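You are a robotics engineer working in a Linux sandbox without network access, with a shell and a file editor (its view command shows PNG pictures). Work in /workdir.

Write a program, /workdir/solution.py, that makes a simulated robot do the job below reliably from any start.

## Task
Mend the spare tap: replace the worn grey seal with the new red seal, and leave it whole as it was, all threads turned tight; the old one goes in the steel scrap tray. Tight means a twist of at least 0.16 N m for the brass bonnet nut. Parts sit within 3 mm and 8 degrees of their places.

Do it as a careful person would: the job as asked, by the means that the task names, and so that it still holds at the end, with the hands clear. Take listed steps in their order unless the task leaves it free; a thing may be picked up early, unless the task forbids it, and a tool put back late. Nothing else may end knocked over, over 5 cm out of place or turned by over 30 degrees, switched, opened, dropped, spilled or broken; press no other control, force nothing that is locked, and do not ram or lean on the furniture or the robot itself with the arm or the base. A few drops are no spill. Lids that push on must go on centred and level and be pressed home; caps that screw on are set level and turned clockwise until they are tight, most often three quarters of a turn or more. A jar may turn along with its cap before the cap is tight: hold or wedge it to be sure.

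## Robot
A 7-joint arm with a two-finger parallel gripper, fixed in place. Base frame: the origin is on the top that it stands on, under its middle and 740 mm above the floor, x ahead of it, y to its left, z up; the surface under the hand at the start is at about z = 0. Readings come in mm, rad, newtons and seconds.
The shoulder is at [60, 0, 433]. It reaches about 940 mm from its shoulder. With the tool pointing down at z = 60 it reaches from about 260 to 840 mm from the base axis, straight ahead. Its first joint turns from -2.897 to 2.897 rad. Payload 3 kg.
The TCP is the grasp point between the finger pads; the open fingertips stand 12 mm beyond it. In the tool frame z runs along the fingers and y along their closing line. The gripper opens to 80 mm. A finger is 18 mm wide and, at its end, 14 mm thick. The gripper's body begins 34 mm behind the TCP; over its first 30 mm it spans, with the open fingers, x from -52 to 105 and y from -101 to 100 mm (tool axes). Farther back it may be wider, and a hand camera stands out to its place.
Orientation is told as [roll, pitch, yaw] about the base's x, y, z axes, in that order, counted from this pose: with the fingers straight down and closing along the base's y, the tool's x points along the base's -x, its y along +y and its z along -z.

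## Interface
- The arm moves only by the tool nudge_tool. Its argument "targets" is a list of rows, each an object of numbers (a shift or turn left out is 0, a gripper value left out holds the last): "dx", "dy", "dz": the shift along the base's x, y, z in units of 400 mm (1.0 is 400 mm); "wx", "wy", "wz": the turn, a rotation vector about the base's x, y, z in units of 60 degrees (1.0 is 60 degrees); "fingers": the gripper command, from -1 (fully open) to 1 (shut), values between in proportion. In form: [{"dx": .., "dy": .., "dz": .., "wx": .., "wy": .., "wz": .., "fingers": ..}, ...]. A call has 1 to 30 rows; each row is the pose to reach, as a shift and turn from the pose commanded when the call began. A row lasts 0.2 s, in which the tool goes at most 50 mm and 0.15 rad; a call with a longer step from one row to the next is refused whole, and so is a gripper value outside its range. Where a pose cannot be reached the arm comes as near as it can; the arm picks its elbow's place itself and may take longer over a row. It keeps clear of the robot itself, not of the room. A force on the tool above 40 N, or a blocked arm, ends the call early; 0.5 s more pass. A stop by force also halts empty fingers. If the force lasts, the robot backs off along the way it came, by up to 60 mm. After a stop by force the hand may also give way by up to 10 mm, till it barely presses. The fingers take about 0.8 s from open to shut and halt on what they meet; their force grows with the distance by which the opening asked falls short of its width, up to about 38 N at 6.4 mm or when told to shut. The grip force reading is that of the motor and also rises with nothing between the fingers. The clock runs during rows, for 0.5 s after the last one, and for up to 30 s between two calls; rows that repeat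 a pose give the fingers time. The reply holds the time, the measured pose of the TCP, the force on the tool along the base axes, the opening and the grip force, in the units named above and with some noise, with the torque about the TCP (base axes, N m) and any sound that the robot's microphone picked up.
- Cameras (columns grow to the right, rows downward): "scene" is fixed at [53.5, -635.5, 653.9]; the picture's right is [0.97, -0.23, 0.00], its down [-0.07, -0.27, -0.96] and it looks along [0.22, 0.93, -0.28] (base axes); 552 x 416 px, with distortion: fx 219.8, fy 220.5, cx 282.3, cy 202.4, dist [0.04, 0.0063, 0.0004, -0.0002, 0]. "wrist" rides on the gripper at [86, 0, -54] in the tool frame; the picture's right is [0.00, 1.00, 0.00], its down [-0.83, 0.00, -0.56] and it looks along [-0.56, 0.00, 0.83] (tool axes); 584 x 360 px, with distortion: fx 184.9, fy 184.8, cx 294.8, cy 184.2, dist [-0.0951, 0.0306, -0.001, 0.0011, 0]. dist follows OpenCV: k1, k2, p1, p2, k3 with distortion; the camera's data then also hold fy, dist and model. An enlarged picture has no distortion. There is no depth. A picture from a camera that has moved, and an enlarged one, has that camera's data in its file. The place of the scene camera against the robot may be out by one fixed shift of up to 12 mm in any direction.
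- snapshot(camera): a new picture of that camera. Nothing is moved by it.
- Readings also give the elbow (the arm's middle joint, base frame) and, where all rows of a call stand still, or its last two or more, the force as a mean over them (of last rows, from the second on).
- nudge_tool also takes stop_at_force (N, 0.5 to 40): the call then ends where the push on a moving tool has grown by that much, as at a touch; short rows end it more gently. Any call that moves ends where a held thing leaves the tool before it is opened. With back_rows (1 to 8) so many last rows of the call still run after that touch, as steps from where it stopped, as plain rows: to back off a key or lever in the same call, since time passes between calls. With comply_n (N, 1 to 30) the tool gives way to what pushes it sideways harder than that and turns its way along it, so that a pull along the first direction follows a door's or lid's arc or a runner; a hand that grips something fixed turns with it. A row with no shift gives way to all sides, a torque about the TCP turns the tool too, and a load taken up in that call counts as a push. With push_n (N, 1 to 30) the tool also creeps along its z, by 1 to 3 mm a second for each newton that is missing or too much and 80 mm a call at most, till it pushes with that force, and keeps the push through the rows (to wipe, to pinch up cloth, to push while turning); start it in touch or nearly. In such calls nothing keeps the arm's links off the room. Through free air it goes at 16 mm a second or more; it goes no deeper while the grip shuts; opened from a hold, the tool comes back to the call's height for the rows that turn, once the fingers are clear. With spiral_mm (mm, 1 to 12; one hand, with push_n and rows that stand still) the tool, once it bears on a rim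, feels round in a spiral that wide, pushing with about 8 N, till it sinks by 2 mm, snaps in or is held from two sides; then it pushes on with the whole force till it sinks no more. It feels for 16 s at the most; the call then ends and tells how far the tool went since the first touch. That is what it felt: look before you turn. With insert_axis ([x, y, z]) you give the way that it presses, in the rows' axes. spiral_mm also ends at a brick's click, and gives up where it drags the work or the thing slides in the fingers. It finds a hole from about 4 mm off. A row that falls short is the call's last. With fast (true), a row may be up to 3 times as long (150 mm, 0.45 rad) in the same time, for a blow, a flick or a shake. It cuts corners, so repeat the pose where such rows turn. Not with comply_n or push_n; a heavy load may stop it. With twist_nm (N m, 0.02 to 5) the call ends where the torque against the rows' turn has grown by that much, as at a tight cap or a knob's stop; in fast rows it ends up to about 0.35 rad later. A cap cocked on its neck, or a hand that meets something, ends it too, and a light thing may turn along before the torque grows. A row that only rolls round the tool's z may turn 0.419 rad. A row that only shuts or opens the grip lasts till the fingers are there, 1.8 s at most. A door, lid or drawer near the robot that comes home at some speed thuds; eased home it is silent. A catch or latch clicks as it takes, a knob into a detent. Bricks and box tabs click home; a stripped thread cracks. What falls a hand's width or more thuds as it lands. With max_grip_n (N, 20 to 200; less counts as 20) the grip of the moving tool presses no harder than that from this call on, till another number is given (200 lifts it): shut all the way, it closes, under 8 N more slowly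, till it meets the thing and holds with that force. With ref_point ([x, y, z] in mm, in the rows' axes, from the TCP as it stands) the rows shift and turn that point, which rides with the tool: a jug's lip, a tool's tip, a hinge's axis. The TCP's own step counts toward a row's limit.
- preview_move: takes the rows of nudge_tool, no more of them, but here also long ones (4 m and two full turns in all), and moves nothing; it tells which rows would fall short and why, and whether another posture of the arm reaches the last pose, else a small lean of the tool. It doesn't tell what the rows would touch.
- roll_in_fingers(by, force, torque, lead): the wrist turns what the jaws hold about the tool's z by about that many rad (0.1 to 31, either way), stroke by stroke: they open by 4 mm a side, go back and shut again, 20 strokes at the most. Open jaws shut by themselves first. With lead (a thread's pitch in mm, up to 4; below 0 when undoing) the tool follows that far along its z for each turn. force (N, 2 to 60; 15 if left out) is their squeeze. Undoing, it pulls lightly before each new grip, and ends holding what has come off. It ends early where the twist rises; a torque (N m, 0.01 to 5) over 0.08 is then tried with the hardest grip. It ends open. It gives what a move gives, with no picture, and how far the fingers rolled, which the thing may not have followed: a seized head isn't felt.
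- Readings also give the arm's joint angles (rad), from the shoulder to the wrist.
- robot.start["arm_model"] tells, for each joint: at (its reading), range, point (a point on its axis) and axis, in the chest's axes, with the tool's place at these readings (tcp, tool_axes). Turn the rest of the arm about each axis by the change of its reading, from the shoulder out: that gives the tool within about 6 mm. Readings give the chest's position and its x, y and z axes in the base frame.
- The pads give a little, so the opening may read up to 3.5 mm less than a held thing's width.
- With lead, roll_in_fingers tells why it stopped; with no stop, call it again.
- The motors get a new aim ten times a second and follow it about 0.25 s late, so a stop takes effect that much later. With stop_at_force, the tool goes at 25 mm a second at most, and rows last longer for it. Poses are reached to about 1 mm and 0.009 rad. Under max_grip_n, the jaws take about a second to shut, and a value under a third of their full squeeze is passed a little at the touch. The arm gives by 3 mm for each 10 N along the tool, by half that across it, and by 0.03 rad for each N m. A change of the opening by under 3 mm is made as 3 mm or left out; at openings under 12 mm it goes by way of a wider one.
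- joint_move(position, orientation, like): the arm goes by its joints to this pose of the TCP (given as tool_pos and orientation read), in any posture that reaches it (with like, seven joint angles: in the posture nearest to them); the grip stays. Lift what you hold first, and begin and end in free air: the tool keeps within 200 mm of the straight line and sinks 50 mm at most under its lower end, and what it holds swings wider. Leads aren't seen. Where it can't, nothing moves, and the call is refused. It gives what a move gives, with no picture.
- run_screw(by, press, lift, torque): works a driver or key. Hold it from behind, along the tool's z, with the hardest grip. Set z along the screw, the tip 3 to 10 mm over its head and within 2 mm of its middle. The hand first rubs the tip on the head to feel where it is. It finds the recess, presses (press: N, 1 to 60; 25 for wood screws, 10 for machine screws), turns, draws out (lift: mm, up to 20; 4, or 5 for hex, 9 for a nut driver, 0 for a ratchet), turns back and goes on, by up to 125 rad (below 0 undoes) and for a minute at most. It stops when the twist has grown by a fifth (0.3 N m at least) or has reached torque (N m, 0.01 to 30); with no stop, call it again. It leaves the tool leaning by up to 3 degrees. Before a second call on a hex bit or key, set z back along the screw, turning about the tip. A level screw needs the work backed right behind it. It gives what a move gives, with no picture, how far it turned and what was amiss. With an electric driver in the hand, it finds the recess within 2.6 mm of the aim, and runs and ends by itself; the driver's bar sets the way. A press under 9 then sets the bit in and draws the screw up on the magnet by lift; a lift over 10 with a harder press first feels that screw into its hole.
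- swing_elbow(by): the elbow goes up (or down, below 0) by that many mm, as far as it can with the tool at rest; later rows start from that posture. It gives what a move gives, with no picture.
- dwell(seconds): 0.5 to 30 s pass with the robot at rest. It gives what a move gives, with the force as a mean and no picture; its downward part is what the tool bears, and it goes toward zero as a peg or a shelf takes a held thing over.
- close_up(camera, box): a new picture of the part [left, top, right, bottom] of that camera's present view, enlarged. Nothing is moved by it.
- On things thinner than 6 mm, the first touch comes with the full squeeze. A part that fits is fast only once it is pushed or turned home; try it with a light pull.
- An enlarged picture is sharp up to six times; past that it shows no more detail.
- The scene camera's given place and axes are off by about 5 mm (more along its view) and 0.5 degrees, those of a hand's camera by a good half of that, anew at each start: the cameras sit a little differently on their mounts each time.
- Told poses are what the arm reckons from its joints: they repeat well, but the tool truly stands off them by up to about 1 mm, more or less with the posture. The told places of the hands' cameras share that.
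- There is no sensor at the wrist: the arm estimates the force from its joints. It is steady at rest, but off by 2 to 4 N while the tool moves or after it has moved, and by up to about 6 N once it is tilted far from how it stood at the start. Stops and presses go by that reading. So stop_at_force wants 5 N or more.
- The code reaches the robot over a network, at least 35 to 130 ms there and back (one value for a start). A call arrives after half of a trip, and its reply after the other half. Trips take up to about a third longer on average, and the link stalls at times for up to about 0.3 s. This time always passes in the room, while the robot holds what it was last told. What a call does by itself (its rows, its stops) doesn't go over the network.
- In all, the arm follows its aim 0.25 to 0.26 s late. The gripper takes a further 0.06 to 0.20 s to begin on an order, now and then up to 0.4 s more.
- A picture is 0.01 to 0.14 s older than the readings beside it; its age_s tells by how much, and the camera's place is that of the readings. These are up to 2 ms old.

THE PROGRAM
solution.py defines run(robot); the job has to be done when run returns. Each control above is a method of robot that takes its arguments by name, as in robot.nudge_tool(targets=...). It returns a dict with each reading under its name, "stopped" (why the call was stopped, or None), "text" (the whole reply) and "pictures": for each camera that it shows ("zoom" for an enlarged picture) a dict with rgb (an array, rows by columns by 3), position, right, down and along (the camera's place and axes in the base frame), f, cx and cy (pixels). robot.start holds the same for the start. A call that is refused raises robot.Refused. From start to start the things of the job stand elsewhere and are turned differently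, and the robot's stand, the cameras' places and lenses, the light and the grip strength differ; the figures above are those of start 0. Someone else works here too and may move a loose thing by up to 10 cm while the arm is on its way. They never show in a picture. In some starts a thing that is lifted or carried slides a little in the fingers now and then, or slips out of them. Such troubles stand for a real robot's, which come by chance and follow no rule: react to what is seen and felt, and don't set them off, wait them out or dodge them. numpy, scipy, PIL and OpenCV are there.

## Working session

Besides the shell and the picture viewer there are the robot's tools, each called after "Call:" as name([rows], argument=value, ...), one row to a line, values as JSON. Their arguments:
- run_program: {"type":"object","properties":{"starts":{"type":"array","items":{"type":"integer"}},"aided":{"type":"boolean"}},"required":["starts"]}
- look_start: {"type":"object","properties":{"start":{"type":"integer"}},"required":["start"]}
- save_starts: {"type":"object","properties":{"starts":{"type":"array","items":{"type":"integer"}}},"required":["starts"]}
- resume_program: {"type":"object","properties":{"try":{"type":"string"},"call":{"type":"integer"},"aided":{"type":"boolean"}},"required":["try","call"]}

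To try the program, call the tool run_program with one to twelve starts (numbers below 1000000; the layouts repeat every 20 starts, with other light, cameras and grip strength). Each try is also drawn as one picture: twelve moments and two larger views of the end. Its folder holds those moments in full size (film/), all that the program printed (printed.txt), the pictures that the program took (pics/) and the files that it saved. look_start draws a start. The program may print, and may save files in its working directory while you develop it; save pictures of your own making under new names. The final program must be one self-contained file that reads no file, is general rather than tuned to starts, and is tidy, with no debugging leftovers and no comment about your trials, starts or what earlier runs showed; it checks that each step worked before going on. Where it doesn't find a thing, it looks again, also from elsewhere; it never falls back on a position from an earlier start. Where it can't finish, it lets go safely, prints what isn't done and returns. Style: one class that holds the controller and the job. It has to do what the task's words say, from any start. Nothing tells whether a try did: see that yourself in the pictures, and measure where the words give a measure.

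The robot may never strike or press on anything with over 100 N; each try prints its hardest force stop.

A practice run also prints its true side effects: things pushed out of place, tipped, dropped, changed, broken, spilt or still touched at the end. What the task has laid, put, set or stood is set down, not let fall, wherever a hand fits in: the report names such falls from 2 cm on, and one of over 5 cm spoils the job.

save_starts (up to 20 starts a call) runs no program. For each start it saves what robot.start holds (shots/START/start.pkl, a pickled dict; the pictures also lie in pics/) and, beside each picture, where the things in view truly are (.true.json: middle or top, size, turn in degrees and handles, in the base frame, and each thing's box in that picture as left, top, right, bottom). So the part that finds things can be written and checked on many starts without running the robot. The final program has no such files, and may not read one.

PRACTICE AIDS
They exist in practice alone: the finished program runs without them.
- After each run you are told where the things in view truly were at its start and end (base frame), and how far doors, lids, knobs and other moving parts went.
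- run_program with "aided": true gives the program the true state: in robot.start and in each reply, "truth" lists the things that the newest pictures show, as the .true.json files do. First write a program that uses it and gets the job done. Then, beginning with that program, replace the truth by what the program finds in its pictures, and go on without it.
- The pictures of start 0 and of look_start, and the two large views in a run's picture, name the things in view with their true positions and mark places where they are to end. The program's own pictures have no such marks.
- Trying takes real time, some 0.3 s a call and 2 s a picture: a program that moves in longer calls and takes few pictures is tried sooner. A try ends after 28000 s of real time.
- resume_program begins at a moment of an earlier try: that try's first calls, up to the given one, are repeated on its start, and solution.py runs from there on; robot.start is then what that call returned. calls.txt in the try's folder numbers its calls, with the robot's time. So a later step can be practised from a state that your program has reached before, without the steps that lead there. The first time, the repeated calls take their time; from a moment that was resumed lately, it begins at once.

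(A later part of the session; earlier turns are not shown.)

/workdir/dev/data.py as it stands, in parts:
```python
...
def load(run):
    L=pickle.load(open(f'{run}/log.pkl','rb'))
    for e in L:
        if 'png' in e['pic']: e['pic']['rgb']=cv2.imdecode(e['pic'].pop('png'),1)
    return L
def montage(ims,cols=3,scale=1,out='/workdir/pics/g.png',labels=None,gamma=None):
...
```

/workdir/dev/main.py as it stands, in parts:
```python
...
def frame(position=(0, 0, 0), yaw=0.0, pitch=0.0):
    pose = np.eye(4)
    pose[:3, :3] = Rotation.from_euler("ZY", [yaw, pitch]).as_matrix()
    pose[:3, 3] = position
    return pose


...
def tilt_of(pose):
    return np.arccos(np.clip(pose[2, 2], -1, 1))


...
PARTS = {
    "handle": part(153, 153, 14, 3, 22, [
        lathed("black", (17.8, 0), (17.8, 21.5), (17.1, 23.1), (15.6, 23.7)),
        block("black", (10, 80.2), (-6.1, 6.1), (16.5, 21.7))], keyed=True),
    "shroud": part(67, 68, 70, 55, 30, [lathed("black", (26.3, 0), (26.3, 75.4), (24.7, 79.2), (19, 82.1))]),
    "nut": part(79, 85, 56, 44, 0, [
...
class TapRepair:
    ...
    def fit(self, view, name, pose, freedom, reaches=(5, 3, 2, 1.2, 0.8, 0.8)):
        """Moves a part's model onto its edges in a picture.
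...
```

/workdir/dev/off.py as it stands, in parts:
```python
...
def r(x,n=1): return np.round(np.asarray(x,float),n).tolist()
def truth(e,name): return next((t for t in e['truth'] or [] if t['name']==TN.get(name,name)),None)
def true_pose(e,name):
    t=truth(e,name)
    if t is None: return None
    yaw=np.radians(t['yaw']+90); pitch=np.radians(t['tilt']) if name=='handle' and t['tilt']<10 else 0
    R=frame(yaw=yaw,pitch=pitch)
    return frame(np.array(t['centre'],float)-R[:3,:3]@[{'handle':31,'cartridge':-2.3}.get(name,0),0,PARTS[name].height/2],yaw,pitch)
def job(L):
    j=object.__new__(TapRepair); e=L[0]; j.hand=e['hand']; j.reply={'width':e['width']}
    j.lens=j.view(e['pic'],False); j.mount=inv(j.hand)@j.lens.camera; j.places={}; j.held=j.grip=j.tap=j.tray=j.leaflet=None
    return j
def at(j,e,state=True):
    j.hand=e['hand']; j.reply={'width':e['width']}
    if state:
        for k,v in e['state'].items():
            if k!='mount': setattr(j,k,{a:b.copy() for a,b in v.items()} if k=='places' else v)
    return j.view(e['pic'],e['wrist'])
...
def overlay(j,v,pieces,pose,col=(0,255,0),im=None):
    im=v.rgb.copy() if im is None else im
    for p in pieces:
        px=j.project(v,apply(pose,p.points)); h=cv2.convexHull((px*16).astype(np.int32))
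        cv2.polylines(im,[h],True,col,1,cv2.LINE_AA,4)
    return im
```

```bash
cd /workdir && sed -n '/===== put_on new seal/,$p' runs/037_start107/trace.txt | head -60 | cut -c1-220; echo; sed -n '/===== put_on new seal/,$p' runs/037_start113/trace.txt | head -50 | cut -c1-220
```

```text
===== put_on new seal
#150 309 put_on/fetch/pick/reach_for/travel/jump [263.1, -259.4, 50.1] F [-1.4, 0.1, -0.6] w 36.0 0.0 q [0.08, 0.18, -0.53]
#151 310 put_on/fetch/pick/reach_for/travel/jump [331.3, -208.3, 49.2] F [-1.3, -0.8, -0.9] w 36.0 0.0 q [0.12, 0.38, -0.28]
#152 311 put_on/fetch/pick/reach_for/travel/go/slide [331.6, -208.7, 45.1] F [-0.9, -0.8, -0.9] w 36.0 0.1 q [0.12, 0.38, -0.29]
   fit new seal match 1.00 at [332.5, -209.3, 0.0] rel [1.1, 0.1, -45.1] rot [39.3, 0.0] | err [0.6, 0.1, -0.6] yaw 138.0 truetilt 0
#154 312 put_on/fetch/pick/reach_for/go/slide [333.0, -209.1, 45.3] F [-0.9, -1.2, -1.4] w 36.0 0.1 q [0.12, 0.38, -0.29]
#155 315 put_on/fetch/pick/reach_for/lower/slide [332.1, -209.1, 15.6] F [-0.8, -0.5, 0.6] w 36.0 0.2 q [0.13, 0.36, -0.28]
#156 318 put_on/fetch/pick/reach_for/lower/slide [332.4, -209.3, 12.0] F [-1.2, 0.1, 1.0] w 36.0 0.1 q [0.13, 0.36, -0.28] stopped in row 10: the force on the tool changed by as much as was asked
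#157 318 put_on/fetch/pick/reach_for/slide [332.4, -209.7, 13.1] F [-0.2, 0.3, -0.6] w 36.0 0.1 q [0.13, 0.35, -0.29]
#158 320 put_on/fetch/pick/close_on/fingers [332.4, -209.7, 13.1] F [-0.2, 0.3, -0.4] w 25.7 4.2 q [0.13, 0.35, -0.29]
#159 320 put_on/fetch/pick/go/slide [332.7, -209.5, 27.6] F [-0.2, 0.6, -1.4] w 25.7 4.9 q [0.13, 0.36, -0.29]
   fit new seal match 0.82 at [332.8, -208.7, 14.5] rel [-0.4, 0.7, -13.1] rot [38.8, 0.0] | err [0.5, 0.7, -0.1] yaw 137.0 truetilt 0
#161 323 put_on/travel/go/slide [332.3, -209.2, 136.1] F [0.3, 0.4, -1.8] w 25.7 4.7 q [-0.1, 0.35, -0.24]
#162 325 put_on/travel/jump [399.7, -308.9, 136.2] F [-0.1, 0.2, -0.7] w 25.7 5.5 q [-0.0, 0.02, -0.32]
   fit new seal match 0.79 at [399.6, -307.8, 123.1] rel [-0.5, 0.9, -13.1] rot [38.8, 0.0] | err [-0.9, 0.9, -0.5] yaw 137.0 truetilt 0
   fit new seal match 1.00 at [404.6, -311.2, 119.2] rel [5.5, -0.1, -17.0] rot [38.9, -3.8] | err [5.1, -0.1, -4.4] yaw 137.0 truetilt 0
#164 326 put_on/go/slide [395.9, -305.8, 140.7] F [-0.3, -0.5, -1.1] w 25.7 4.6 q [-0.04, -0.02, -0.28]
#165 328 put_on/lower/slide [396.7, -306.0, 127.9] F [-0.2, 0.7, -0.6] w 25.7 5.0 q [-0.04, -0.01, -0.28]
#166 330 put_on/lower/slide [396.6, -306.1, 124.5] F [-0.7, 0.1, 1.6] w 25.7 4.1 q [-0.04, -0.01, -0.28]
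#167 331 put_on/release/fingers [396.6, -306.2, 123.3] F [0.1, 0.2, -0.5] w 36.9 0.1 q [-0.05, -0.02, -0.27]
#168 332 put_on/release/go/slide [398.2, -307.1, 152.0] F [0.3, -0.3, -1.6] w 36.9 0.1 q [-0.06, -0.02, -0.27]
#169 333 put_on/press_seal_home/fingers [398.4, -307.0, 152.0] F [0.3, -0.3, -1.5] w 16.7 0.1 q [-0.06, -0.02, -0.27]
#170 335 put_on/press_seal_home/lower/slide [400.1, -308.2, 132.2] F [-0.3, 0.4, 1.5] w 17.1 0.7 q [-0.01, 0.03, -0.33]
#171 337 put_on/press_seal_home/lower/slide [400.1, -308.1, 132.2] F [-1.1, -0.1, 1.3] w 17.1 0.0 q [-0.02, 0.03, -0.32] stopped in row 4: the force on the tool changed by as much as was asked
#172 338 put_on/press_seal_home/push [400.5, -308.2, 131.7] F [-0.7, -1.7, 4.0] w 17.1 0.3 q [-0.02, 0.03, -0.32]
#173 340 put_on/press_seal_home/push [401.0, -308.2, 131.0] F [-0.5, 2.5, 9.8] w 16.7 0.6 q [-0.01, 0.03, -0.33]
#174 341 put_on/press_seal_home/push [400.9, -308.2, 130.8] F [-0.5, 1.2, 11.9] w 16.7 0.5 q [-0.01, 0.03, -0.32]
#175 342 put_on/press_seal_home/push [400.9, -308.1, 131.6] F [0.4, 0.0, 2.1] w 17.1 0.1 q [-0.01, 0.03, -0.32] stopped in row 3: the force on the tool passed its limit at 40 N (the readings are from after the stop)
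#176 344 put_on/press_seal_home/ease_off [401.0, -308.2, 132.0] F [0.1, 0.3, 0.7] w 16.7 0.2 q [-0.02, 0.03, -0.32]
#177 345 put_on/press_seal_home/go/slide [400.2, -307.5, 138.8] F [0.3, 0.3, -1.4] w 16.7 0.1 q [-0.01, 0.04, -0.33]
the new seal jammed on its post; looking for it
EVENT 345  new seal 'the new seal jammed on its post') hand [400.0, -308.0, 139.0] w 16.7 <- put_on/press_seal_home
#178 346 recover/fingers [400.2, -307.5, 138.7] F [0.4, 0.2, -1.4] w 36.9 0.0 q [-0.01, 0.04, -0.33]
#179 347 recover/go/slide [399.9, -307.5, 178.5] F [0.5, 0.2, -1.2] w 36.9 0.0 q [-0.02, 0.03, -0.33]
#180 348 recover/find_part/travel/jump [400.2, -307.6, 178.4] F [0.5, 0.2, -1.2] w 36.9 0.1 q [-0.02, 0.03, -0.33]
#181 350 recover/find_part/travel/go/slide [400.2, -307.6, 178.4] F [0.5, 0.2, -1.1] w 79.7 0.2 q [-0.02, 0.03, -0.33]
   fit new seal match 0.72 at [400.2, -307.7, 103.9] rel [-0.0, -0.5, -74.4] rot [0.0, 0.0] | err [6.2, -1.2, -6.6] yaw 98.2 truetilt 6
   fit new seal match 0.72 at [400.2, -307.7, 103.9] rel [-0.0, -0.5, -74.5] rot [0.0, 0.0] | err [6.2, -1.2, -6.6] yaw 98.2 truetilt 6
   fit new seal match 0.72 at [400.2, -307.7, 103.9] rel [-0.0, -0.5, -74.4] rot [0.0, 0.0] | err [6.2, -1.2, -6.6] yaw 98.2 truetilt 6
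   fit new seal match 0.72 at [400.2, -307.7, 103.9] rel [-0.0, -0.5, -74.5] rot [0.0, 0.0] | err [6.2, -1.2, -6.6] yaw 98.2 truetilt 6
   fit new seal match 0.12 at [400.2, -307.7, 120.6] rel [-0.0, -0.4, -57.8] rot [0.0, 0.0] | err [6.2, -1.1, 10.0] yaw 98.2 truetilt 6
#183 351 put_on/fetch/pick/reach_for/travel/jump [400.2, -307.6, 178.4] F [0.5, 0.2, -1.2] w 79.7 0.0 q [-0.02, 0.03, -0.33]
#184 352 put_on/fetch/pick/reach_for/travel/go/slide [400.5, -307.5, 148.6] F [0.1, 0.0, -0.4] w 37.5 0.1 q [-0.03, 0.02, -0.32]
   fit new seal match 0.54 at [400.2, -307.7, 105.9] rel [-0.1, -0.2, -42.7] rot [0.0, -0.2] | err [6.2, -1.2, -4.7] yaw 98.2 truetilt 6
the new seal is not where it was; looking for it
EVENT 352  new seal 'the new seal is not where it was') hand [400.0, -308.0, 149.0] w 37.5 <- put_on/fetch/pick/reach_for/measure
#186 353 recover/fingers [400.5, -307.5, 148.7] F [0.1, -0.1, -0.4] w 37.5 0.0 q [-0.03, 0.02, -0.32]
#187 354 recover/go/slide [400.2, -307.5, 188.4] F [0.3, -0.5, -1.2] w 37.5 0.0 q [-0.04, 0.01, -0.31]
#188 355 recover/find_part/travel/jump [400.4, -307.7, 188.3] F [0.3, -0.5, -1.1] w 37.5 0.1 q [-0.04, 0.01, -0.31]
#189 356 recover/find_part/travel/go/slide [400.2, -307.7, 179.3] F [0.1, 0.8, 0.3] w 80.0 0.0 q [-0.03, 0.02, -0.31]
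   fit new seal match 0.75 at [400.2, -307.7, 103.9] rel [0.3, 0.2, -75.4] rot [0.0, -0.3] | err [6.3, -1.2, -6.6] yaw 98.2 truetilt 6
   fit new seal match 0.75 at [400.2, -307.7, 103.9] rel [0.3, 0.2, -75.4] rot [0.0, -0.3] | err [6.3, -1.2, -6.6] yaw 98.2 truetilt 6
   fit new seal match 0.75 at [400.2, -307.7, 103.9] rel [0.3, 0.2, -75.4] rot [0.0, -0.3] | err [6.3, -1.2, -6.6] yaw 98.2 truetilt 6
   fit new seal match 0.75 at [400.2, -307.7, 103.9] rel [0.3, 0.2, -75.4] rot [0.0, -0.3] | err [6.3, -1.2, -6.6] yaw 98.2 truetilt 6
   fit new seal match 0.12 at [400.2, -307.7, 120.9] rel [0.2, 0.1, -58.4] rot [0.0, -0.3] | err [6.2, -1.2, 10.3] yaw 98.2 truetilt 6
#191 358 put_on/fetch/pick/reach_for/travel/jump [400.3, -307.7, 179.3] F [0.1, 0.8, 0.3] w 80.0 0.1 q [-0.03, 0.02, -0.31]
#192 359 put_on/fetch/pick/reach_for/travel/go/slide [400.3, -307.2, 148.5] F [-1.0, -0.1, 1.0] w 36.9 0.1 q [0.0, -0.01, -0.29]
   fit new seal match 0.58 at [400.2, -307.7, 105.8] rel [0.3, -0.4, -42.7] rot [0.0, -0.3] | err [6.3, -1.2, -4.8] yaw 98.2 truetilt 6
the new seal is not where it was; looking for it
EVENT 359  new seal 'the new seal is not where it was') hand [400.0, -307.0, 148.0] w 36.9 <- put_on/fetch/pick/reach_for/measure

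===== put_on new seal
#150 322 put_on/fetch/pick/reach_for/travel/go/slide [710.2, 77.5, 113.4] F [0.1, -1.6, 0.3] w 36.1 0.0 q [-0.01, 0.01, -0.29]
#151 324 put_on/fetch/pick/reach_for/travel/jump [623.5, 165.7, 113.9] F [-1.2, -1.5, 0.7] w 36.1 0.0 q [-0.0, 0.0, 0.48]
#152 326 put_on/fetch/pick/reach_for/travel/jump [526.8, 227.5, 113.8] F [-0.7, -1.4, -1.0] w 36.1 0.0 q [-0.01, 0.02, 1.24]
#153 327 put_on/fetch/pick/reach_for/travel/go/slide [527.2, 227.7, 45.1] F [-1.1, 0.1, 0.3] w 36.1 0.2 q [-0.0, 0.03, 1.22]
   fit new seal match 0.99 at [527.0, 228.2, 0.0] rel [-0.4, -0.0, -45.1] rot [45.7, 0.1] | err [-0.1, 0.1, -0.6] yaw -17.0 truetilt 0
#155 328 put_on/fetch/pick/reach_for/go/slide [526.8, 227.5, 44.8] F [-1.4, 0.1, 0.3] w 36.1 0.0 q [-0.0, 0.03, 1.22]
#156 331 put_on/fetch/pick/reach_for/lower/slide [527.0, 227.4, 15.6] F [-0.3, 0.0, -0.1] w 36.1 0.0 q [-0.0, 0.04, 1.22]
#157 334 put_on/fetch/pick/reach_for/lower/slide [527.4, 227.8, 12.5] F [-1.6, -0.6, 0.4] w 36.1 0.1 q [-0.0, 0.04, 1.22] stopped in row 9: the force on the tool changed by as much as was asked
#158 334 put_on/fetch/pick/reach_for/slide [526.6, 227.9, 13.4] F [-0.5, -0.5, -1.2] w 36.1 0.1 q [-0.01, 0.04, 1.23]
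#159 335 put_on/fetch/pick/close_on/fingers [526.4, 228.2, 13.3] F [-0.7, -0.6, -1.1] w 25.5 5.1 q [-0.01, 0.04, 1.23]
#160 336 put_on/fetch/pick/go/slide [526.6, 228.6, 28.0] F [-1.5, -0.2, -2.1] w 25.5 4.7 q [-0.02, 0.04, 1.23]
   fit new seal match 0.72 at [527.4, 229.4, 14.7] rel [-0.1, 1.2, -13.3] rot [45.7, -0.0] | err [-0.7, 1.3, 0.1] yaw -16.1 truetilt 0
   fit new seal match 1.00 at [531.5, 223.4, 9.7] rel [7.1, -0.0, -18.3] rot [45.8, -3.7] | err [6.5, 0.0, -4.9] yaw -16.1 truetilt 0
#162 339 put_on/travel/go/slide [526.2, 228.4, 141.6] F [0.3, -1.7, 0.0] w 25.5 4.6 q [-0.04, 0.04, 1.23]
#163 341 put_on/travel/jump [544.6, 133.4, 141.5] F [-1.1, -1.1, -0.2] w 25.5 4.7 q [-0.0, -0.01, -0.07]
#164 342 put_on/travel/go/slide [545.0, 132.9, 142.3] F [-1.3, 0.1, -0.1] w 25.5 4.9 q [-0.0, -0.02, -0.07]
   fit new seal match 1.00 at [550.2, 134.7, 123.5] rel [7.1, -0.0, -18.3] rot [45.8, -3.7] | err [6.8, -0.5, -4.6] yaw -16.1 truetilt 5
#166 343 put_on/go/slide [544.5, 132.9, 141.9] F [-1.4, 0.1, -0.5] w 25.5 4.8 q [-0.0, -0.02, -0.07]
#167 345 put_on/lower/slide [544.8, 132.9, 128.6] F [-1.2, -1.0, -0.7] w 25.5 4.9 q [-0.0, -0.02, -0.06]
#168 347 put_on/lower/slide [544.8, 133.1, 125.2] F [-1.0, -1.6, -0.3] w 25.5 5.2 q [-0.0, -0.02, -0.06]
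#169 348 put_on/release/fingers [544.8, 133.1, 124.7] F [-1.2, -1.7, 0.0] w 37.2 0.1 q [-0.0, -0.02, -0.06]
#170 349 put_on/release/go/slide [546.4, 133.7, 150.6] F [-0.8, -0.7, -1.8] w 37.2 0.0 q [-0.0, -0.02, -0.06]
#171 350 put_on/press_seal_home/fingers [546.5, 133.7, 150.6] F [-0.8, -0.7, -1.8] w 17.5 0.1 q [-0.0, -0.02, -0.06]
#172 352 put_on/press_seal_home/lower/slide [549.6, 134.4, 131.6] F [-0.4, -0.2, -1.2] w 17.5 0.0 q [0.01, -0.01, -0.08]
#173 355 put_on/press_seal_home/lower/slide [549.7, 134.5, 126.2] F [-0.3, -1.4, -0.1] w 17.5 0.1 q [0.01, -0.01, -0.08]
#174 356 put_on/press_seal_home/push [549.8, 134.6, 123.8] F [-0.5, -1.3, 1.0] w 17.5 0.1 q [0.01, -0.01, -0.08]
#175 357 put_on/press_seal_home/push [550.1, 134.6, 121.8] F [-0.3, -0.9, 0.7] w 17.5 0.1 q [0.01, -0.01, -0.08]
#176 359 put_on/press_seal_home/push [549.8, 134.4, 119.7] F [-0.4, -1.4, 1.1] w 17.5 0.1 q [0.01, -0.01, -0.08]
#177 360 put_on/press_seal_home/push [549.8, 134.5, 117.7] F [-0.6, -1.2, 1.3] w 17.5 0.0 q [0.01, -0.01, -0.08]
#178 362 put_on/press_seal_home/push [549.9, 134.5, 115.3] F [-0.4, -1.2, 1.4] w 17.5 0.1 q [0.01, -0.01, -0.08]
#179 363 put_on/press_seal_home/push [549.8, 134.4, 114.3] F [-0.3, -1.4, 1.6] w 17.5 0.2 q [0.01, -0.01, -0.08]
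#180 364 put_on/press_seal_home/go/slide [550.2, 135.0, 139.5] F [-1.0, -1.7, -0.6] w 17.5 0.1 q [0.01, -0.01, -0.08]
#181 365 put_on/travel/jump [550.2, 135.0, 139.3] F [-0.9, -1.7, -0.4] w 17.5 0.0 q [0.01, -0.01, -0.08]
#182 366 put_on/travel/go/slide [550.0, 135.1, 136.1] F [-1.3, -1.6, -1.2] w 17.5 0.1 q [0.01, -0.01, -0.08]
   fit new seal match 0.45 at [550.0, 134.8, 87.1] rel [-0.1, -0.3, -49.0] rot [-180.0, -0.0] | err [148.7, -99.5, 86.7] yaw 1.2 truetilt 0
the new seal is not where it was; looking for it
EVENT 366  new seal 'the new seal is not where it was') hand [550.0, 135.0, 136.0] w 17.5 <- put_on/measure
#184 367 recover/fingers [550.0, 135.1, 136.1] F [-1.1, -1.6, -1.0] w 37.2 0.1 q [0.01, -0.01, -0.08]
#185 368 recover/go/slide [549.8, 135.0, 176.9] F [-0.9, -0.5, -2.2] w 37.2 0.1 q [0.01, -0.01, -0.08]
#186 369 recover/find_part/travel/go/slide [550.0, 134.9, 178.9] F [-1.2, -0.4, -1.9] w 37.2 0.1 q [0.01, -0.01, -0.08]
#187 370 recover/find_part/travel/jump [550.0, 134.9, 178.8] F [-1.1, -0.6, -2.0] w 37.2 0.0 q [0.01, -0.01, -0.08]
#188 371 recover/find_part/travel/go/slide [550.0, 134.9, 178.8] F [-1.2, -0.3, -1.9] w 80.2 0.2 q [0.01, -0.01, -0.08]
   fit new seal match 0.40 at [550.0, 134.8, 88.9] rel [-0.1, -0.0, -89.9] rot [-180.0, 0.0] | err [148.7, -99.7, 88.3] yaw 1.2 truetilt 0
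   fit new seal match 0.40 at [550.0, 134.8, 88.9] rel [-0.1, -0.0, -89.9] rot [-180.0, 0.0] | err [148.7, -99.7, 88.3] yaw 1.2 truetilt 0
   fit new seal match 0.09 at [550.0, 134.8, 105.0] rel [-0.1, -0.0, -73.8] rot [-180.0, 0.0] | err [148.7, -99.7, 104.4] yaw 1.2 truetilt 0
   fit new seal match 0.09 at [550.0, 134.8, 105.0] rel [-0.1, -0.0, -73.8] rot [-180.0, 0.0] | err [148.7, -99.7, 104.4] yaw 1.2 truetilt 0
   fit new seal match 0.01 at [550.0, 134.8, 126.5] rel [-0.1, -0.0, -52.3] rot [-180.0, 0.0] | err [148.7, -99.7, 125.9] yaw 1.2 truetilt 0
#190 373 recover/find_part/search_grounds/look_round/travel/go/slide [550.2, 134.8, 350.2] F [0.2, -1.0, -0.4] w 80.2 0.1 q [0.02, 0.0, -0.09]
#191 375 recover/find_part/search_grounds/look_round/travel/jump [550.0, 134.6, 349.8] F [-0.2, -0.5, -0.9] w 80.2 0.0 q [0.03, -0.0, 0.79]
```

View /workdir/runs/037_start113/film.png

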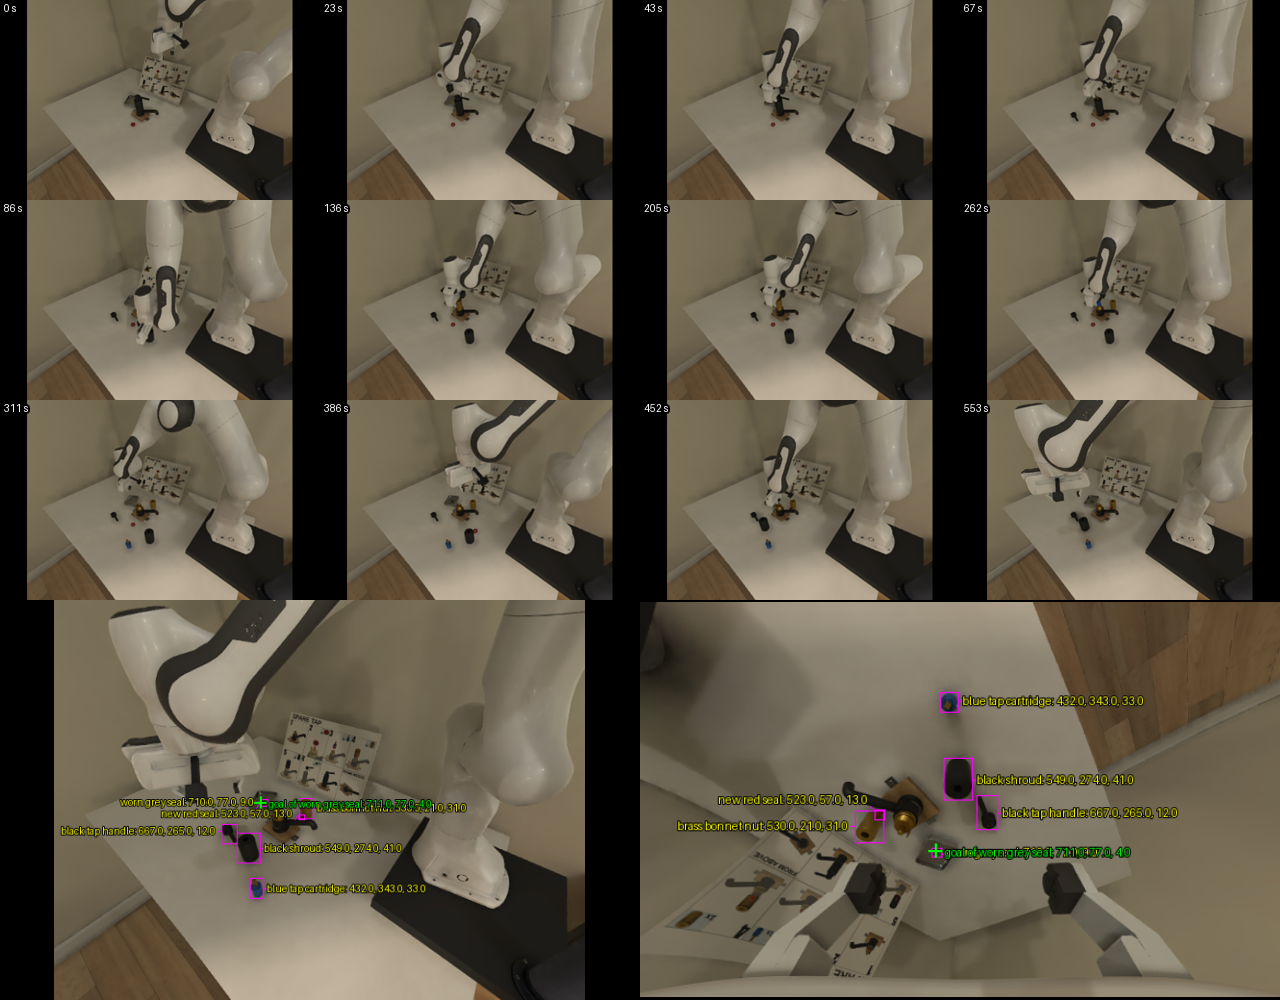

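```bash
cd /workdir && cat dev/off.py dev/data.py
```

```text
"""offline replay helpers"""
import sys; sys.path.insert(0,'/workdir/dev')
import importlib, main as M
from main import *
from data import load, montage
TN = {"handle": "black tap handle", "shroud": "black shroud", "nut": "brass bonnet nut", "cartridge": "blue tap cartridge", "old seal": "worn grey seal", "new seal": "new red seal"}
def r(x,n=1): return np.round(np.asarray(x,float),n).tolist()
def truth(e,name): return next((t for t in e['truth'] or [] if t['name']==TN.get(name,name)),None)
def true_pose(e,name):
    t=truth(e,name)
    if t is None: return None
    yaw=np.radians(t['yaw']+90); pitch=np.radians(t['tilt']) if name=='handle' and t['tilt']<10 else 0
    R=frame(yaw=yaw,pitch=pitch)
    return frame(np.array(t['centre'],float)-R[:3,:3]@[{'handle':31,'cartridge':-2.3}.get(name,0),0,PARTS[name].height/2],yaw,pitch)
def job(L):
    j=object.__new__(TapRepair); e=L[0]; j.hand=e['hand']; j.reply={'width':e['width']}
    j.lens=j.view(e['pic'],False); j.mount=inv(j.hand)@j.lens.camera; j.places={}; j.held=j.grip=j.tap=j.tray=j.leaflet=None
    return j
def at(j,e,state=True):
    j.hand=e['hand']; j.reply={'width':e['width']}
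    if state:
        for k,v in e['state'].items():
            if k!='mount': setattr(j,k,{a:b.copy() for a,b in v.items()} if k=='places' else v)
    return j.view(e['pic'],e['wrist'])
def recal(j,L):
    S=[]; 
    for e in L:
        if e['tag']=='survey' and 'dist' not in e['pic']:
            v=at(j,e); d=j.find_dots(v,np.r_[j.tap[:2,3],177.5],20)
            if d is not None: S.append((v,d))
    j.calibrate(S); return S
def overlay(j,v,pieces,pose,col=(0,255,0),im=None):
    im=v.rgb.copy() if im is None else im
    for p in pieces:
        px=j.project(v,apply(pose,p.points)); h=cv2.convexHull((px*16).astype(np.int32))
        cv2.polylines(im,[h],True,col,1,cv2.LINE_AA,4)
    return im
import pickle,numpy as np,cv2,glob,os
def load(run):
    L=pickle.load(open(f'{run}/log.pkl','rb'))
    for e in L:
        if 'png' in e['pic']: e['pic']['rgb']=cv2.imdecode(e['pic'].pop('png'),1)
    return L
def montage(ims,cols=3,scale=1,out='/workdir/pics/g.png',labels=None,gamma=None):
    o=[]
    for i,im in enumerate(ims):
        im=np.asarray(im)
        if im.dtype!=np.uint8: im=np.clip(im,0,255).astype(np.uint8)
        if im.ndim==2: im=np.dstack([im]*3)
        im=im[...,::-1].copy()
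        if gamma: im=np.clip(255*(im/255.)**gamma,0,255).astype(np.uint8)
        if scale!=1: im=cv2.resize(im,None,fx=scale,fy=scale,interpolation=cv2.INTER_AREA if scale<1 else cv2.INTER_CUBIC)
        if labels: cv2.putText(im,str(labels[i]),(3,13),0,0.45,(0,255,255),1)
        o.append(im)
    h=max(i.shape[0] for i in o); w=max(i.shape[1] for i in o)
    o=[cv2.copyMakeBorder(i,0,h-i.shape[0],0,w-i.shape[1],0) for i in o]
    while len(o)%cols: o.append(o[0]*0)
    cv2.imwrite(out,np.vstack([np.hstack(o[k:k+cols]) for k in range(0,len(o),cols)]))
if __name__=='__main__':
    import sys,re
    pat=sys.argv[1]; cols=int(sys.argv[2]); sc=float(sys.argv[3]); ims=[];lab=[]
    for r in sys.argv[4:]:
        for e in load(r):
            if re.fullmatch(pat,e['tag']): ims.append(e['pic']['rgb']); lab.append(r.split('start')[-1]+' '+e['tag'])
    montage(ims,cols,sc,labels=lab)
```

```bash
cd /workdir && cat > dev/t4.py <<'E'
from off import *
ims=[];lab=[]
for run in ('037_start113','037_start107'):
    L=load('/workdir/runs/'+run); j=job(L)
    k=0
    for e in L:
        if e['name']=='new seal' and e['tag'].endswith('look_in_hand') and k<2:
            k+=1
            j.mount=e['state']['mount']; v=at(j,e)
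            ims.append(v.rgb); lab.append('')
            ims.append(overlay(j,v,PARTS['new seal'].pieces,v.hand@frame((0,0,-13.2)))); lab.append(str(e['width']))
montage(ims,4,0.6,labels=lab,gamma=0.7)
E
./p dev/t4.py
```

```text
(no output)
```

View /workdir/pics/g.png

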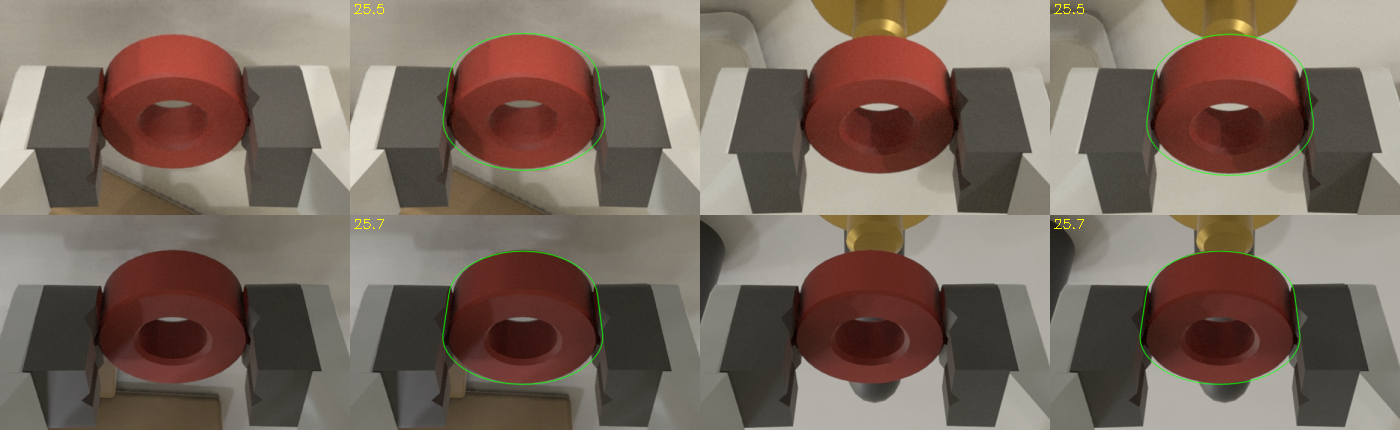

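```bash
cd /workdir && grep -h "^   fit" runs/037_start1*/trace.txt | grep -v "new seal" | cut -c1-170 | head -60; grep -h "close_on" runs/037_start1*/trace.txt | cut -c1-150 | head -8
```

```text
   fit handle match 0.64 at [397.6, -306.7, 177.8] rel [-2.5, -0.4, -14.4] rot [2.3, -0.2] | err [-1.3, -0.8, -0.5] yaw 2.3 truetilt 4
   fit handle match 0.82 at [400.0, -307.5, 177.0] rel [-0.0, -0.1, -15.2] rot [1.5, 1.2] | err [1.2, -0.5, -1.3] yaw 1.5 truetilt 4
   fit handle match 0.85 at [306.5, -443.1, 13.6] rel [0.2, -0.1, -15.2] rot [0.5, 1.2] | err [1.5, 0.1, -1.7] yaw 0.7 truetilt 4
   fit handle match 0.99 at [309.2, -433.3, 0.0] rel [-0.8, 9.5, -60.3] rot [-0.2, 0.1] | err [-0.5, -0.6, -0.1] yaw -0.0 truetilt 0
   fit shroud match 1.00 at [400.2, -307.7, 66.5] rel [0.2, -0.2, -145.0] rot [0.0, 0.1] | err [0.4, -0.5, -1.5] yaw 0.2 truetilt 0
   fit shroud match 0.74 at [399.7, -307.2, 178.2] rel [-0.3, -0.3, -69.7] rot [0.0, 0.1] | err [0.7, 0.1, -0.8] yaw 0.2 truetilt 0
   fit shroud match 0.77 at [399.1, -307.0, 180.0] rel [-0.9, -0.3, -67.9] rot [0.0, 0.9] | err [0.1, 0.1, 1.1] yaw 0.2 truetilt 0
   fit shroud match 0.72 at [470.3, -457.2, 14.2] rel [-1.2, -0.3, -67.9] rot [0.0, 0.9] | err [-1.3, -0.4, 1.3] yaw -0.3 truetilt 0
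   fit shroud match 0.94 at [470.9, -456.7, 12.4] rel [-0.4, -0.3, -69.7] rot [0.0, 0.1] | err [-0.5, -0.4, -0.6] yaw -0.3 truetilt 0
   fit shroud match 0.79 at [469.8, -456.7, 0.0] rel [-0.9, -0.5, -116.8] rot [0.1, 0.1] | err [-0.6, -0.4, 0.1] yaw -0.2 truetilt 0
   fit nut match 0.72 at [400.2, -307.7, 78.6] rel [-0.2, 0.4, -125.2] rot [-0.1, 0.1] | err [0.4, -0.5, 0.0] yaw 0.2 truetilt 0
   fit nut match 0.86 at [399.1, -306.6, 178.7] rel [-0.8, -0.0, -56.0] rot [-0.0, -0.1] | err [-0.1, 0.4, 1.1] yaw -0.6 truetilt 0
   fit nut match 0.64 at [425.0, -572.1, 14.4] rel [-0.5, -0.2, -56.0] rot [-0.0, -0.1] | err [-0.5, -1.0, -0.2] yaw -1.2 truetilt 0
   fit nut match 0.84 at [425.5, -571.9, 13.6] rel [-0.0, -0.2, -56.8] rot [-0.0, -0.9] | err [0.0, -1.1, -1.0] yaw -1.2 truetilt 0
   fit nut match 0.96 at [422.7, -572.2, 0.0] rel [-1.2, 0.1, -97.9] rot [0.0, -0.0] | err [-1.3, 0.4, 0.4] yaw -1.2 truetilt 0
   fit cartridge match 0.98 at [400.2, -307.7, 100.6] rel [-0.2, -0.4, -101.7] rot [-0.3, -0.1] | err [0.4, -0.6, -0.8] yaw 0.2 truetilt 0
   fit cartridge match 0.99 at [399.7, -307.2, 122.9] rel [-0.6, -0.1, -33.6] rot [-0.2, 0.0] | err [-0.3, -0.3, -0.5] yaw 0.3 truetilt 0
   fit cartridge match 0.99 at [250.9, -378.2, 14.1] rel [-0.4, -0.1, -33.6] rot [0.3, 0.0] | err [0.6, -0.4, -0.3] yaw 0.6 truetilt 0
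   fit cartridge match 0.99 at [250.5, -377.0, -0.0] rel [-0.8, -0.1, -100.7] rot [-0.1, 0.0] | err [-0.5, 0.3, -0.4] yaw 0.1 truetilt 0
   fit old seal match 0.98 at [400.2, -307.7, 91.7] rel [-0.3, 0.0, -45.2] rot [0.0, 0.0] | err [0.4, -0.5, -0.9] yaw 0.2 truetilt 0
   fit old seal match 0.89 at [399.8, -307.2, 122.9] rel [0.3, -0.1, -13.0] rot [0.0, 0.0] | err [-0.1, -0.2, -0.7] yaw 0.2 truetilt 0
   fit old seal match 1.00 at [187.3, -289.8, 41.3] rel [0.3, -0.1, -13.0] rot [0.0, 0.0] | err [0.2, 0.3, -1.3] yaw 0.2 truetilt 0
   fit old seal match 0.99 at [187.5, -289.6, 4.0] rel [0.5, -0.6, -45.7] rot [21.8, 0.1] | err [0.7, -0.4, -0.6] yaw 22.0 truetilt 0
   fit handle match 0.57 at [552.7, 135.9, 177.8] rel [-3.1, -0.1, -13.9] rot [2.1, -0.1] | err [-2.9, 0.0, -0.5] yaw 2.1 truetilt 4
   fit handle match 0.76 at [548.4, 134.3, 176.1] rel [1.5, -0.1, -15.6] rot [1.4, 1.8] | err [1.7, 0.0, -2.2] yaw 1.4 truetilt 4
   fit handle match 0.93 at [695.3, 257.8, 13.7] rel [1.8, -0.2, -15.6] rot [0.2, 1.8] | err [2.1, 0.1, -2.6] yaw 0.2 truetilt 2
   fit handle match 0.94 at [696.8, 257.2, 0.0] rel [-0.6, -1.0, -58.2] rot [0.0, 1.9] | err [0.2, 0.3, -0.2] yaw -0.0 truetilt 0
   fit shroud match 1.00 at [550.0, 134.8, 66.7] rel [-0.3, 0.2, -144.4] rot [-180.0, -0.2] | err [-0.1, -0.1, -1.2] yaw 0.2 truetilt 0
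   fit shroud match 0.76 at [550.0, 134.8, 178.5] rel [0.5, -0.2, -70.2] rot [-180.0, -0.2] | err [0.8, -0.6, -0.4] yaw 0.2 truetilt 0
   fit shroud match 0.99 at [550.1, 134.9, 177.5] rel [0.6, -0.1, -71.2] rot [-180.0, -0.6] | err [1.0, -0.5, -1.4] yaw 0.2 truetilt 0
   fit shroud match 1.00 at [363.8, 241.8, 13.9] rel [0.6, -0.1, -71.2] rot [-180.0, -0.6] | err [0.7, -0.4, -2.0] yaw 0.2 truetilt 1
   fit shroud match 0.98 at [362.6, 241.1, 0.0] rel [0.5, 0.0, -116.5] rot [-180.0, -0.1] | err [0.6, -0.2, 0.0] yaw 0.2 truetilt 0
   fit nut match 0.86 at [550.0, 134.8, 79.2] rel [0.4, -0.4, -125.1] rot [-179.9, 0.0] | err [-0.1, -0.1, 0.6] yaw 0.2 truetilt 0
   fit nut match 0.59 at [549.9, 134.4, 178.0] rel [-0.2, -0.2, -56.4] rot [-0.0, -0.1] | err [1.0, 0.1, 0.4] yaw 178.4 truetilt 0
   fit nut match 0.85 at [550.4, 134.7, 176.6] rel [0.3, -0.2, -57.8] rot [-0.0, -0.6] | err [1.5, 0.1, -1.0] yaw 178.4 truetilt 0
   fit nut match 0.62 at [530.6, 21.2, 14.2] rel [0.5, -0.1, -57.8] rot [-0.0, -0.6] | err [1.0, -0.9, -1.4] yaw 179.0 truetilt 0
   fit nut match 0.86 at [530.9, 20.9, 15.1] rel [0.1, -0.3, -56.9] rot [-0.0, -1.5] | err [0.6, -1.1, -0.5] yaw 179.0 truetilt 0
   fit nut match 0.97 at [530.0, 20.9, 0.0] rel [-0.2, 0.3, -98.5] rot [-0.0, -1.3] | err [-0.1, 0.0, 0.4] yaw 179.1 truetilt 0
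   fit cartridge match 0.98 at [550.0, 134.8, 101.0] rel [0.3, -0.3, -101.0] rot [-0.6, 0.2] | err [-0.3, -0.5, -0.4] yaw -0.3 truetilt 0
   fit cartridge match 0.99 at [549.3, 134.7, 123.3] rel [0.6, -0.2, -33.8] rot [0.2, 0.2] | err [-0.6, -0.3, -0.1] yaw 0.6 truetilt 0
   fit cartridge match 0.97 at [428.8, 342.4, 13.3] rel [0.9, -0.2, -33.8] rot [0.0, 0.2] | err [-0.0, -0.2, -0.1] yaw 0.3 truetilt 0
   fit cartridge match 0.99 at [430.0, 342.7, 0.0] rel [-0.1, -0.6, -100.8] rot [-0.6, 0.0] | err [-0.3, -0.4, -0.4] yaw -0.2 truetilt 0
   fit old seal match 0.91 at [550.0, 134.8, 92.0] rel [0.2, -1.3, -45.1] rot [-179.9, 0.2] | err [-0.1, -0.1, -0.6] yaw 0.2 truetilt 0
   fit old seal match 0.85 at [549.9, 134.9, 122.5] rel [-0.8, -0.4, -13.5] rot [179.8, -0.2] | err [-0.5, -1.0, -0.1] yaw 0.1 truetilt 0
   fit old seal match 0.87 at [709.6, 78.0, 41.3] rel [-0.7, 0.3, -13.5] rot [179.8, -0.2] | err [-0.4, 0.2, -0.3] yaw -0.3 truetilt 0
   fit old seal match 1.00 at [709.9, 76.9, 4.0] rel [0.1, -0.2, -45.7] rot [-22.9, 0.0] | err [-0.1, -0.0, -0.6] yaw 157.0 truetilt 0
   fit shroud match 0.98 at [362.8, 241.3, 0.0] rel [0.7, 0.4, -118.1] rot [177.2, -0.0] | err [0.8, 0.0, 0.1] yaw 0.2 truetilt 0
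   fit shroud match 0.66 at [362.7, 240.8, 14.1] rel [0.1, -0.3, -69.6] rot [177.2, 0.0] | err [0.5, -0.5, 0.1] yaw 0.2 truetilt 0
   fit shroud match 1.00 at [363.0, 241.0, 12.6] rel [0.5, -0.2, -71.1] rot [177.2, -0.0] | err [0.9, -0.4, -1.3] yaw 0.2 truetilt 0
   fit shroud match 1.00 at [549.8, 274.9, 13.7] rel [0.5, -0.2, -71.1] rot [177.2, -0.0] | err [0.6, -0.6, -2.2] yaw 0.6 truetilt 0
   fit shroud match 0.99 at [548.8, 274.1, 0.0] rel [-0.5, -0.0, -116.8] rot [177.2, -0.1] | err [-0.1, 0.2, 0.1] yaw 0.6 truetilt 0
#33 43 take_off/move_aside/pick/close_on/fingers [400.4, -307.3, 167.4] F [0.8, -0.6, 0.5] w 35.3 27.9 q [0.03, -0.04, -0.27]
#54 70 take_off/move_aside/pick/close_on/fingers [400.0, -307.7, 136.2] F [0.8, -0.1, 1.1] w 53.0 28.4 q [0.0, 0.01, -0.31]
#87 218 take_off/move_aside/pick/unscrew/close_on/fingers [399.7, -308.3, 146.2] F [0.1, -0.4, -3.9] w 45.0 27.9 q [0.72, -0.86, -3.54]
#111 258 take_off/move_aside/pick/close_on/fingers [400.7, -307.7, 134.2] F [-0.5, 0.1, 0.4] w 26.7 27.9 q [-0.01, 0.01, -0.31]
#133 287 scrap/fetch/pick/close_on/fingers [400.0, -307.4, 104.7] F [-0.1, -1.2, -1.1] w 27.0 27.6 q [-0.0, 0.02, -0.31]
#158 320 put_on/fetch/pick/close_on/fingers [332.4, -209.7, 13.1] F [-0.2, 0.3, -0.4] w 25.7 4.2 q [0.13, 0.35, -0.29]
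#206 375 put_on/fetch/pick/close_on/fingers [400.1, -307.8, 116.3] F [0.4, 0.2, -0.7] w 25.4 5.0 q [-0.0, -0.01, -0.3]
#225 399 put_on/fetch/pick/close_on/fingers [331.2, -208.8, 13.1] F [0.4, -0.4, -1.0] w 24.2 1.2 q [0.01, 0.01, 0.01] stopped in row 1: the held thing
```

```bash
cd /workdir && cat > dev/t4.py <<'E'
from off import *
import glob
ims=[];lab=[]
for run in ['037_start113','037_start107']+[p.split('/')[-1] for p in sorted(glob.glob('/workdir/runs/022_start1*'))]:
    L=load('/workdir/runs/'+run); j=job(L)
    for e in L:
        if e['name']=='handle' and e['tag'].endswith('look_in_hand'):
            j.mount=e['state']['mount']; v=at(j,e); T=true_pose(e,'handle')
            if T is None: continue
            guess=v.hand@j.grip; o=[]
            for tilt in (0,0.07):
                g=v.hand@frame(pitch=tilt)@j.grip
                p,m=j.fit(v,'handle',g,(0,1,2,4,5)); D=inv(v.hand)@p
                o.append((round(m,2),r(D[:3,3]),r(np.degrees(tilt_of(p)))))
            print(run,e['tag'][:12],'true',r((inv(v.hand)@T)[:3,3]),truth(e,'handle')['tilt'],*o)
            if len(ims)<4: ims.append(overlay(j,v,PARTS['handle'].pieces,p)); lab.append('')
montage(ims,2,0.9,labels=lab,gamma=0.5)
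E
./p dev/t4.py
```

```text
037_start113 take_off/mov true [-0.1, -0.1, -13.4] 4 (0.76, [1.5, -0.1, -15.6], 1.9) (0.76, [1.5, -0.1, -15.6], 1.9)
037_start113 take_off/mov true [-0.3, -0.4, -13.0] 2 (1.0, [0.4, -0.2, -14.8], 2.1) (1.0, [0.4, -0.2, -14.8], 2.1)
037_start107 take_off/mov true [-1.1, 0.4, -13.9] 4 (0.82, [-0.0, -0.1, -15.2], 1.4) (0.82, [-0.1, -0.1, -15.2], 1.4)
037_start107 take_off/mov true [-1.2, -0.2, -13.5] 4 (1.0, [-0.9, -0.1, -14.7], 3.6) (1.0, [-0.9, -0.1, -14.7], 3.6)
022_start107 take_off/pic true [-1.3, 0.5, -13.4] 4 (0.88, [-0.7, -0.2, -14.2], 2.0) (0.88, [-0.7, -0.2, -14.2], 2.0)
022_start107 take_off/par true [-0.8, 0.1, -13.7] 4 (1.0, [-1.4, -0.2, -13.8], 3.6) (1.0, [-1.4, -0.2, -13.8], 3.6)
022_start107 put_on/pick/ true [0.6, 0.1, -14.8] 0 (0.99, [0.5, -0.1, -15.9], 0.5) (0.99, [0.5, -0.1, -15.9], 0.5)
022_start107 put_on/look_ true [0.5, 1.0, -15.5] 0 (0.85, [0.9, -0.2, -16.2], 2.5) (0.85, [1.0, -0.2, -16.2], 2.5)
022_start108 take_off/pic true [-0.4, -0.1, -14.2] 4 (1.0, [-1.4, -0.0, -13.0], 2.2) (1.0, [-1.4, -0.0, -13.0], 2.2)
022_start108 take_off/par true [-1.1, -0.1, -13.9] 4 (1.0, [-1.6, -0.0, -12.9], 2.8) (1.0, [-1.6, -0.0, -12.9], 2.8)
022_start109 take_off/pic true [-0.2, 0.6, -13.4] 4 (1.0, [-0.8, -0.0, -13.6], 3.6) (1.0, [-0.8, -0.0, -13.6], 3.6)
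022_start109 take_off/par true [-0.4, -0.5, -13.8] 4 (1.0, [-1.0, -0.0, -13.5], 3.8) (1.0, [-1.0, -0.0, -13.5], 3.8)
022_start109 put_on/pick/ true [0.9, -0.6, -15.4] 0 (1.0, [0.6, -0.1, -15.2], 0.6) (1.0, [0.6, -0.1, -15.2], 0.6)
022_start109 put_on/look_ true [0.8, -0.5, -15.3] 0 (1.0, [0.7, -0.1, -15.3], 0.7) (1.0, [0.7, -0.1, -15.3], 0.7)
022_start110 take_off/pic true [-0.6, 0.0, -13.5] 4 (1.0, [-0.5, -0.1, -13.6], 2.7) (1.0, [-0.5, -0.1, -13.6], 2.6)
022_start110 take_off/par true [-0.8, 0.8, -13.0] 4 (1.0, [-0.7, -0.1, -13.4], 3.4) (1.0, [-0.7, -0.1, -13.4], 3.4)
022_start110 put_on/pick/ true [0.7, 0.7, -14.6] 0 (1.0, [0.6, -0.0, -14.5], 0.7) (1.0, [0.6, -0.0, -14.5], 0.7)
022_start110 put_on/look_ true [0.6, 0.2, -13.7] 0 (1.0, [0.8, -0.0, -14.6], 1.7) (1.0, [0.8, -0.0, -14.6], 1.7)
022_start111 take_off/pic true [-0.6, 0.3, -14.6] 3 (0.72, [-2.1, -0.0, -13.8], 5.2) (0.73, [-2.1, -0.0, -13.8], 5.2)
022_start111 take_off/par true [-0.3, -0.2, -14.0] 3 (1.0, [-1.3, -0.0, -14.0], 2.2) (1.0, [-1.3, -0.0, -14.0], 2.2)
022_start112 take_off/pic true [-1.2, 0.6, -13.4] 4 (1.0, [0.1, -0.1, -15.1], 4.3) (1.0, [0.1, -0.1, -15.1], 4.3)
022_start112 take_off/par true [-1.4, -1.2, -13.1] 4 (0.99, [0.1, 0.0, -15.1], 4.5) (0.99, [0.1, 0.0, -15.1], 4.5)
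```

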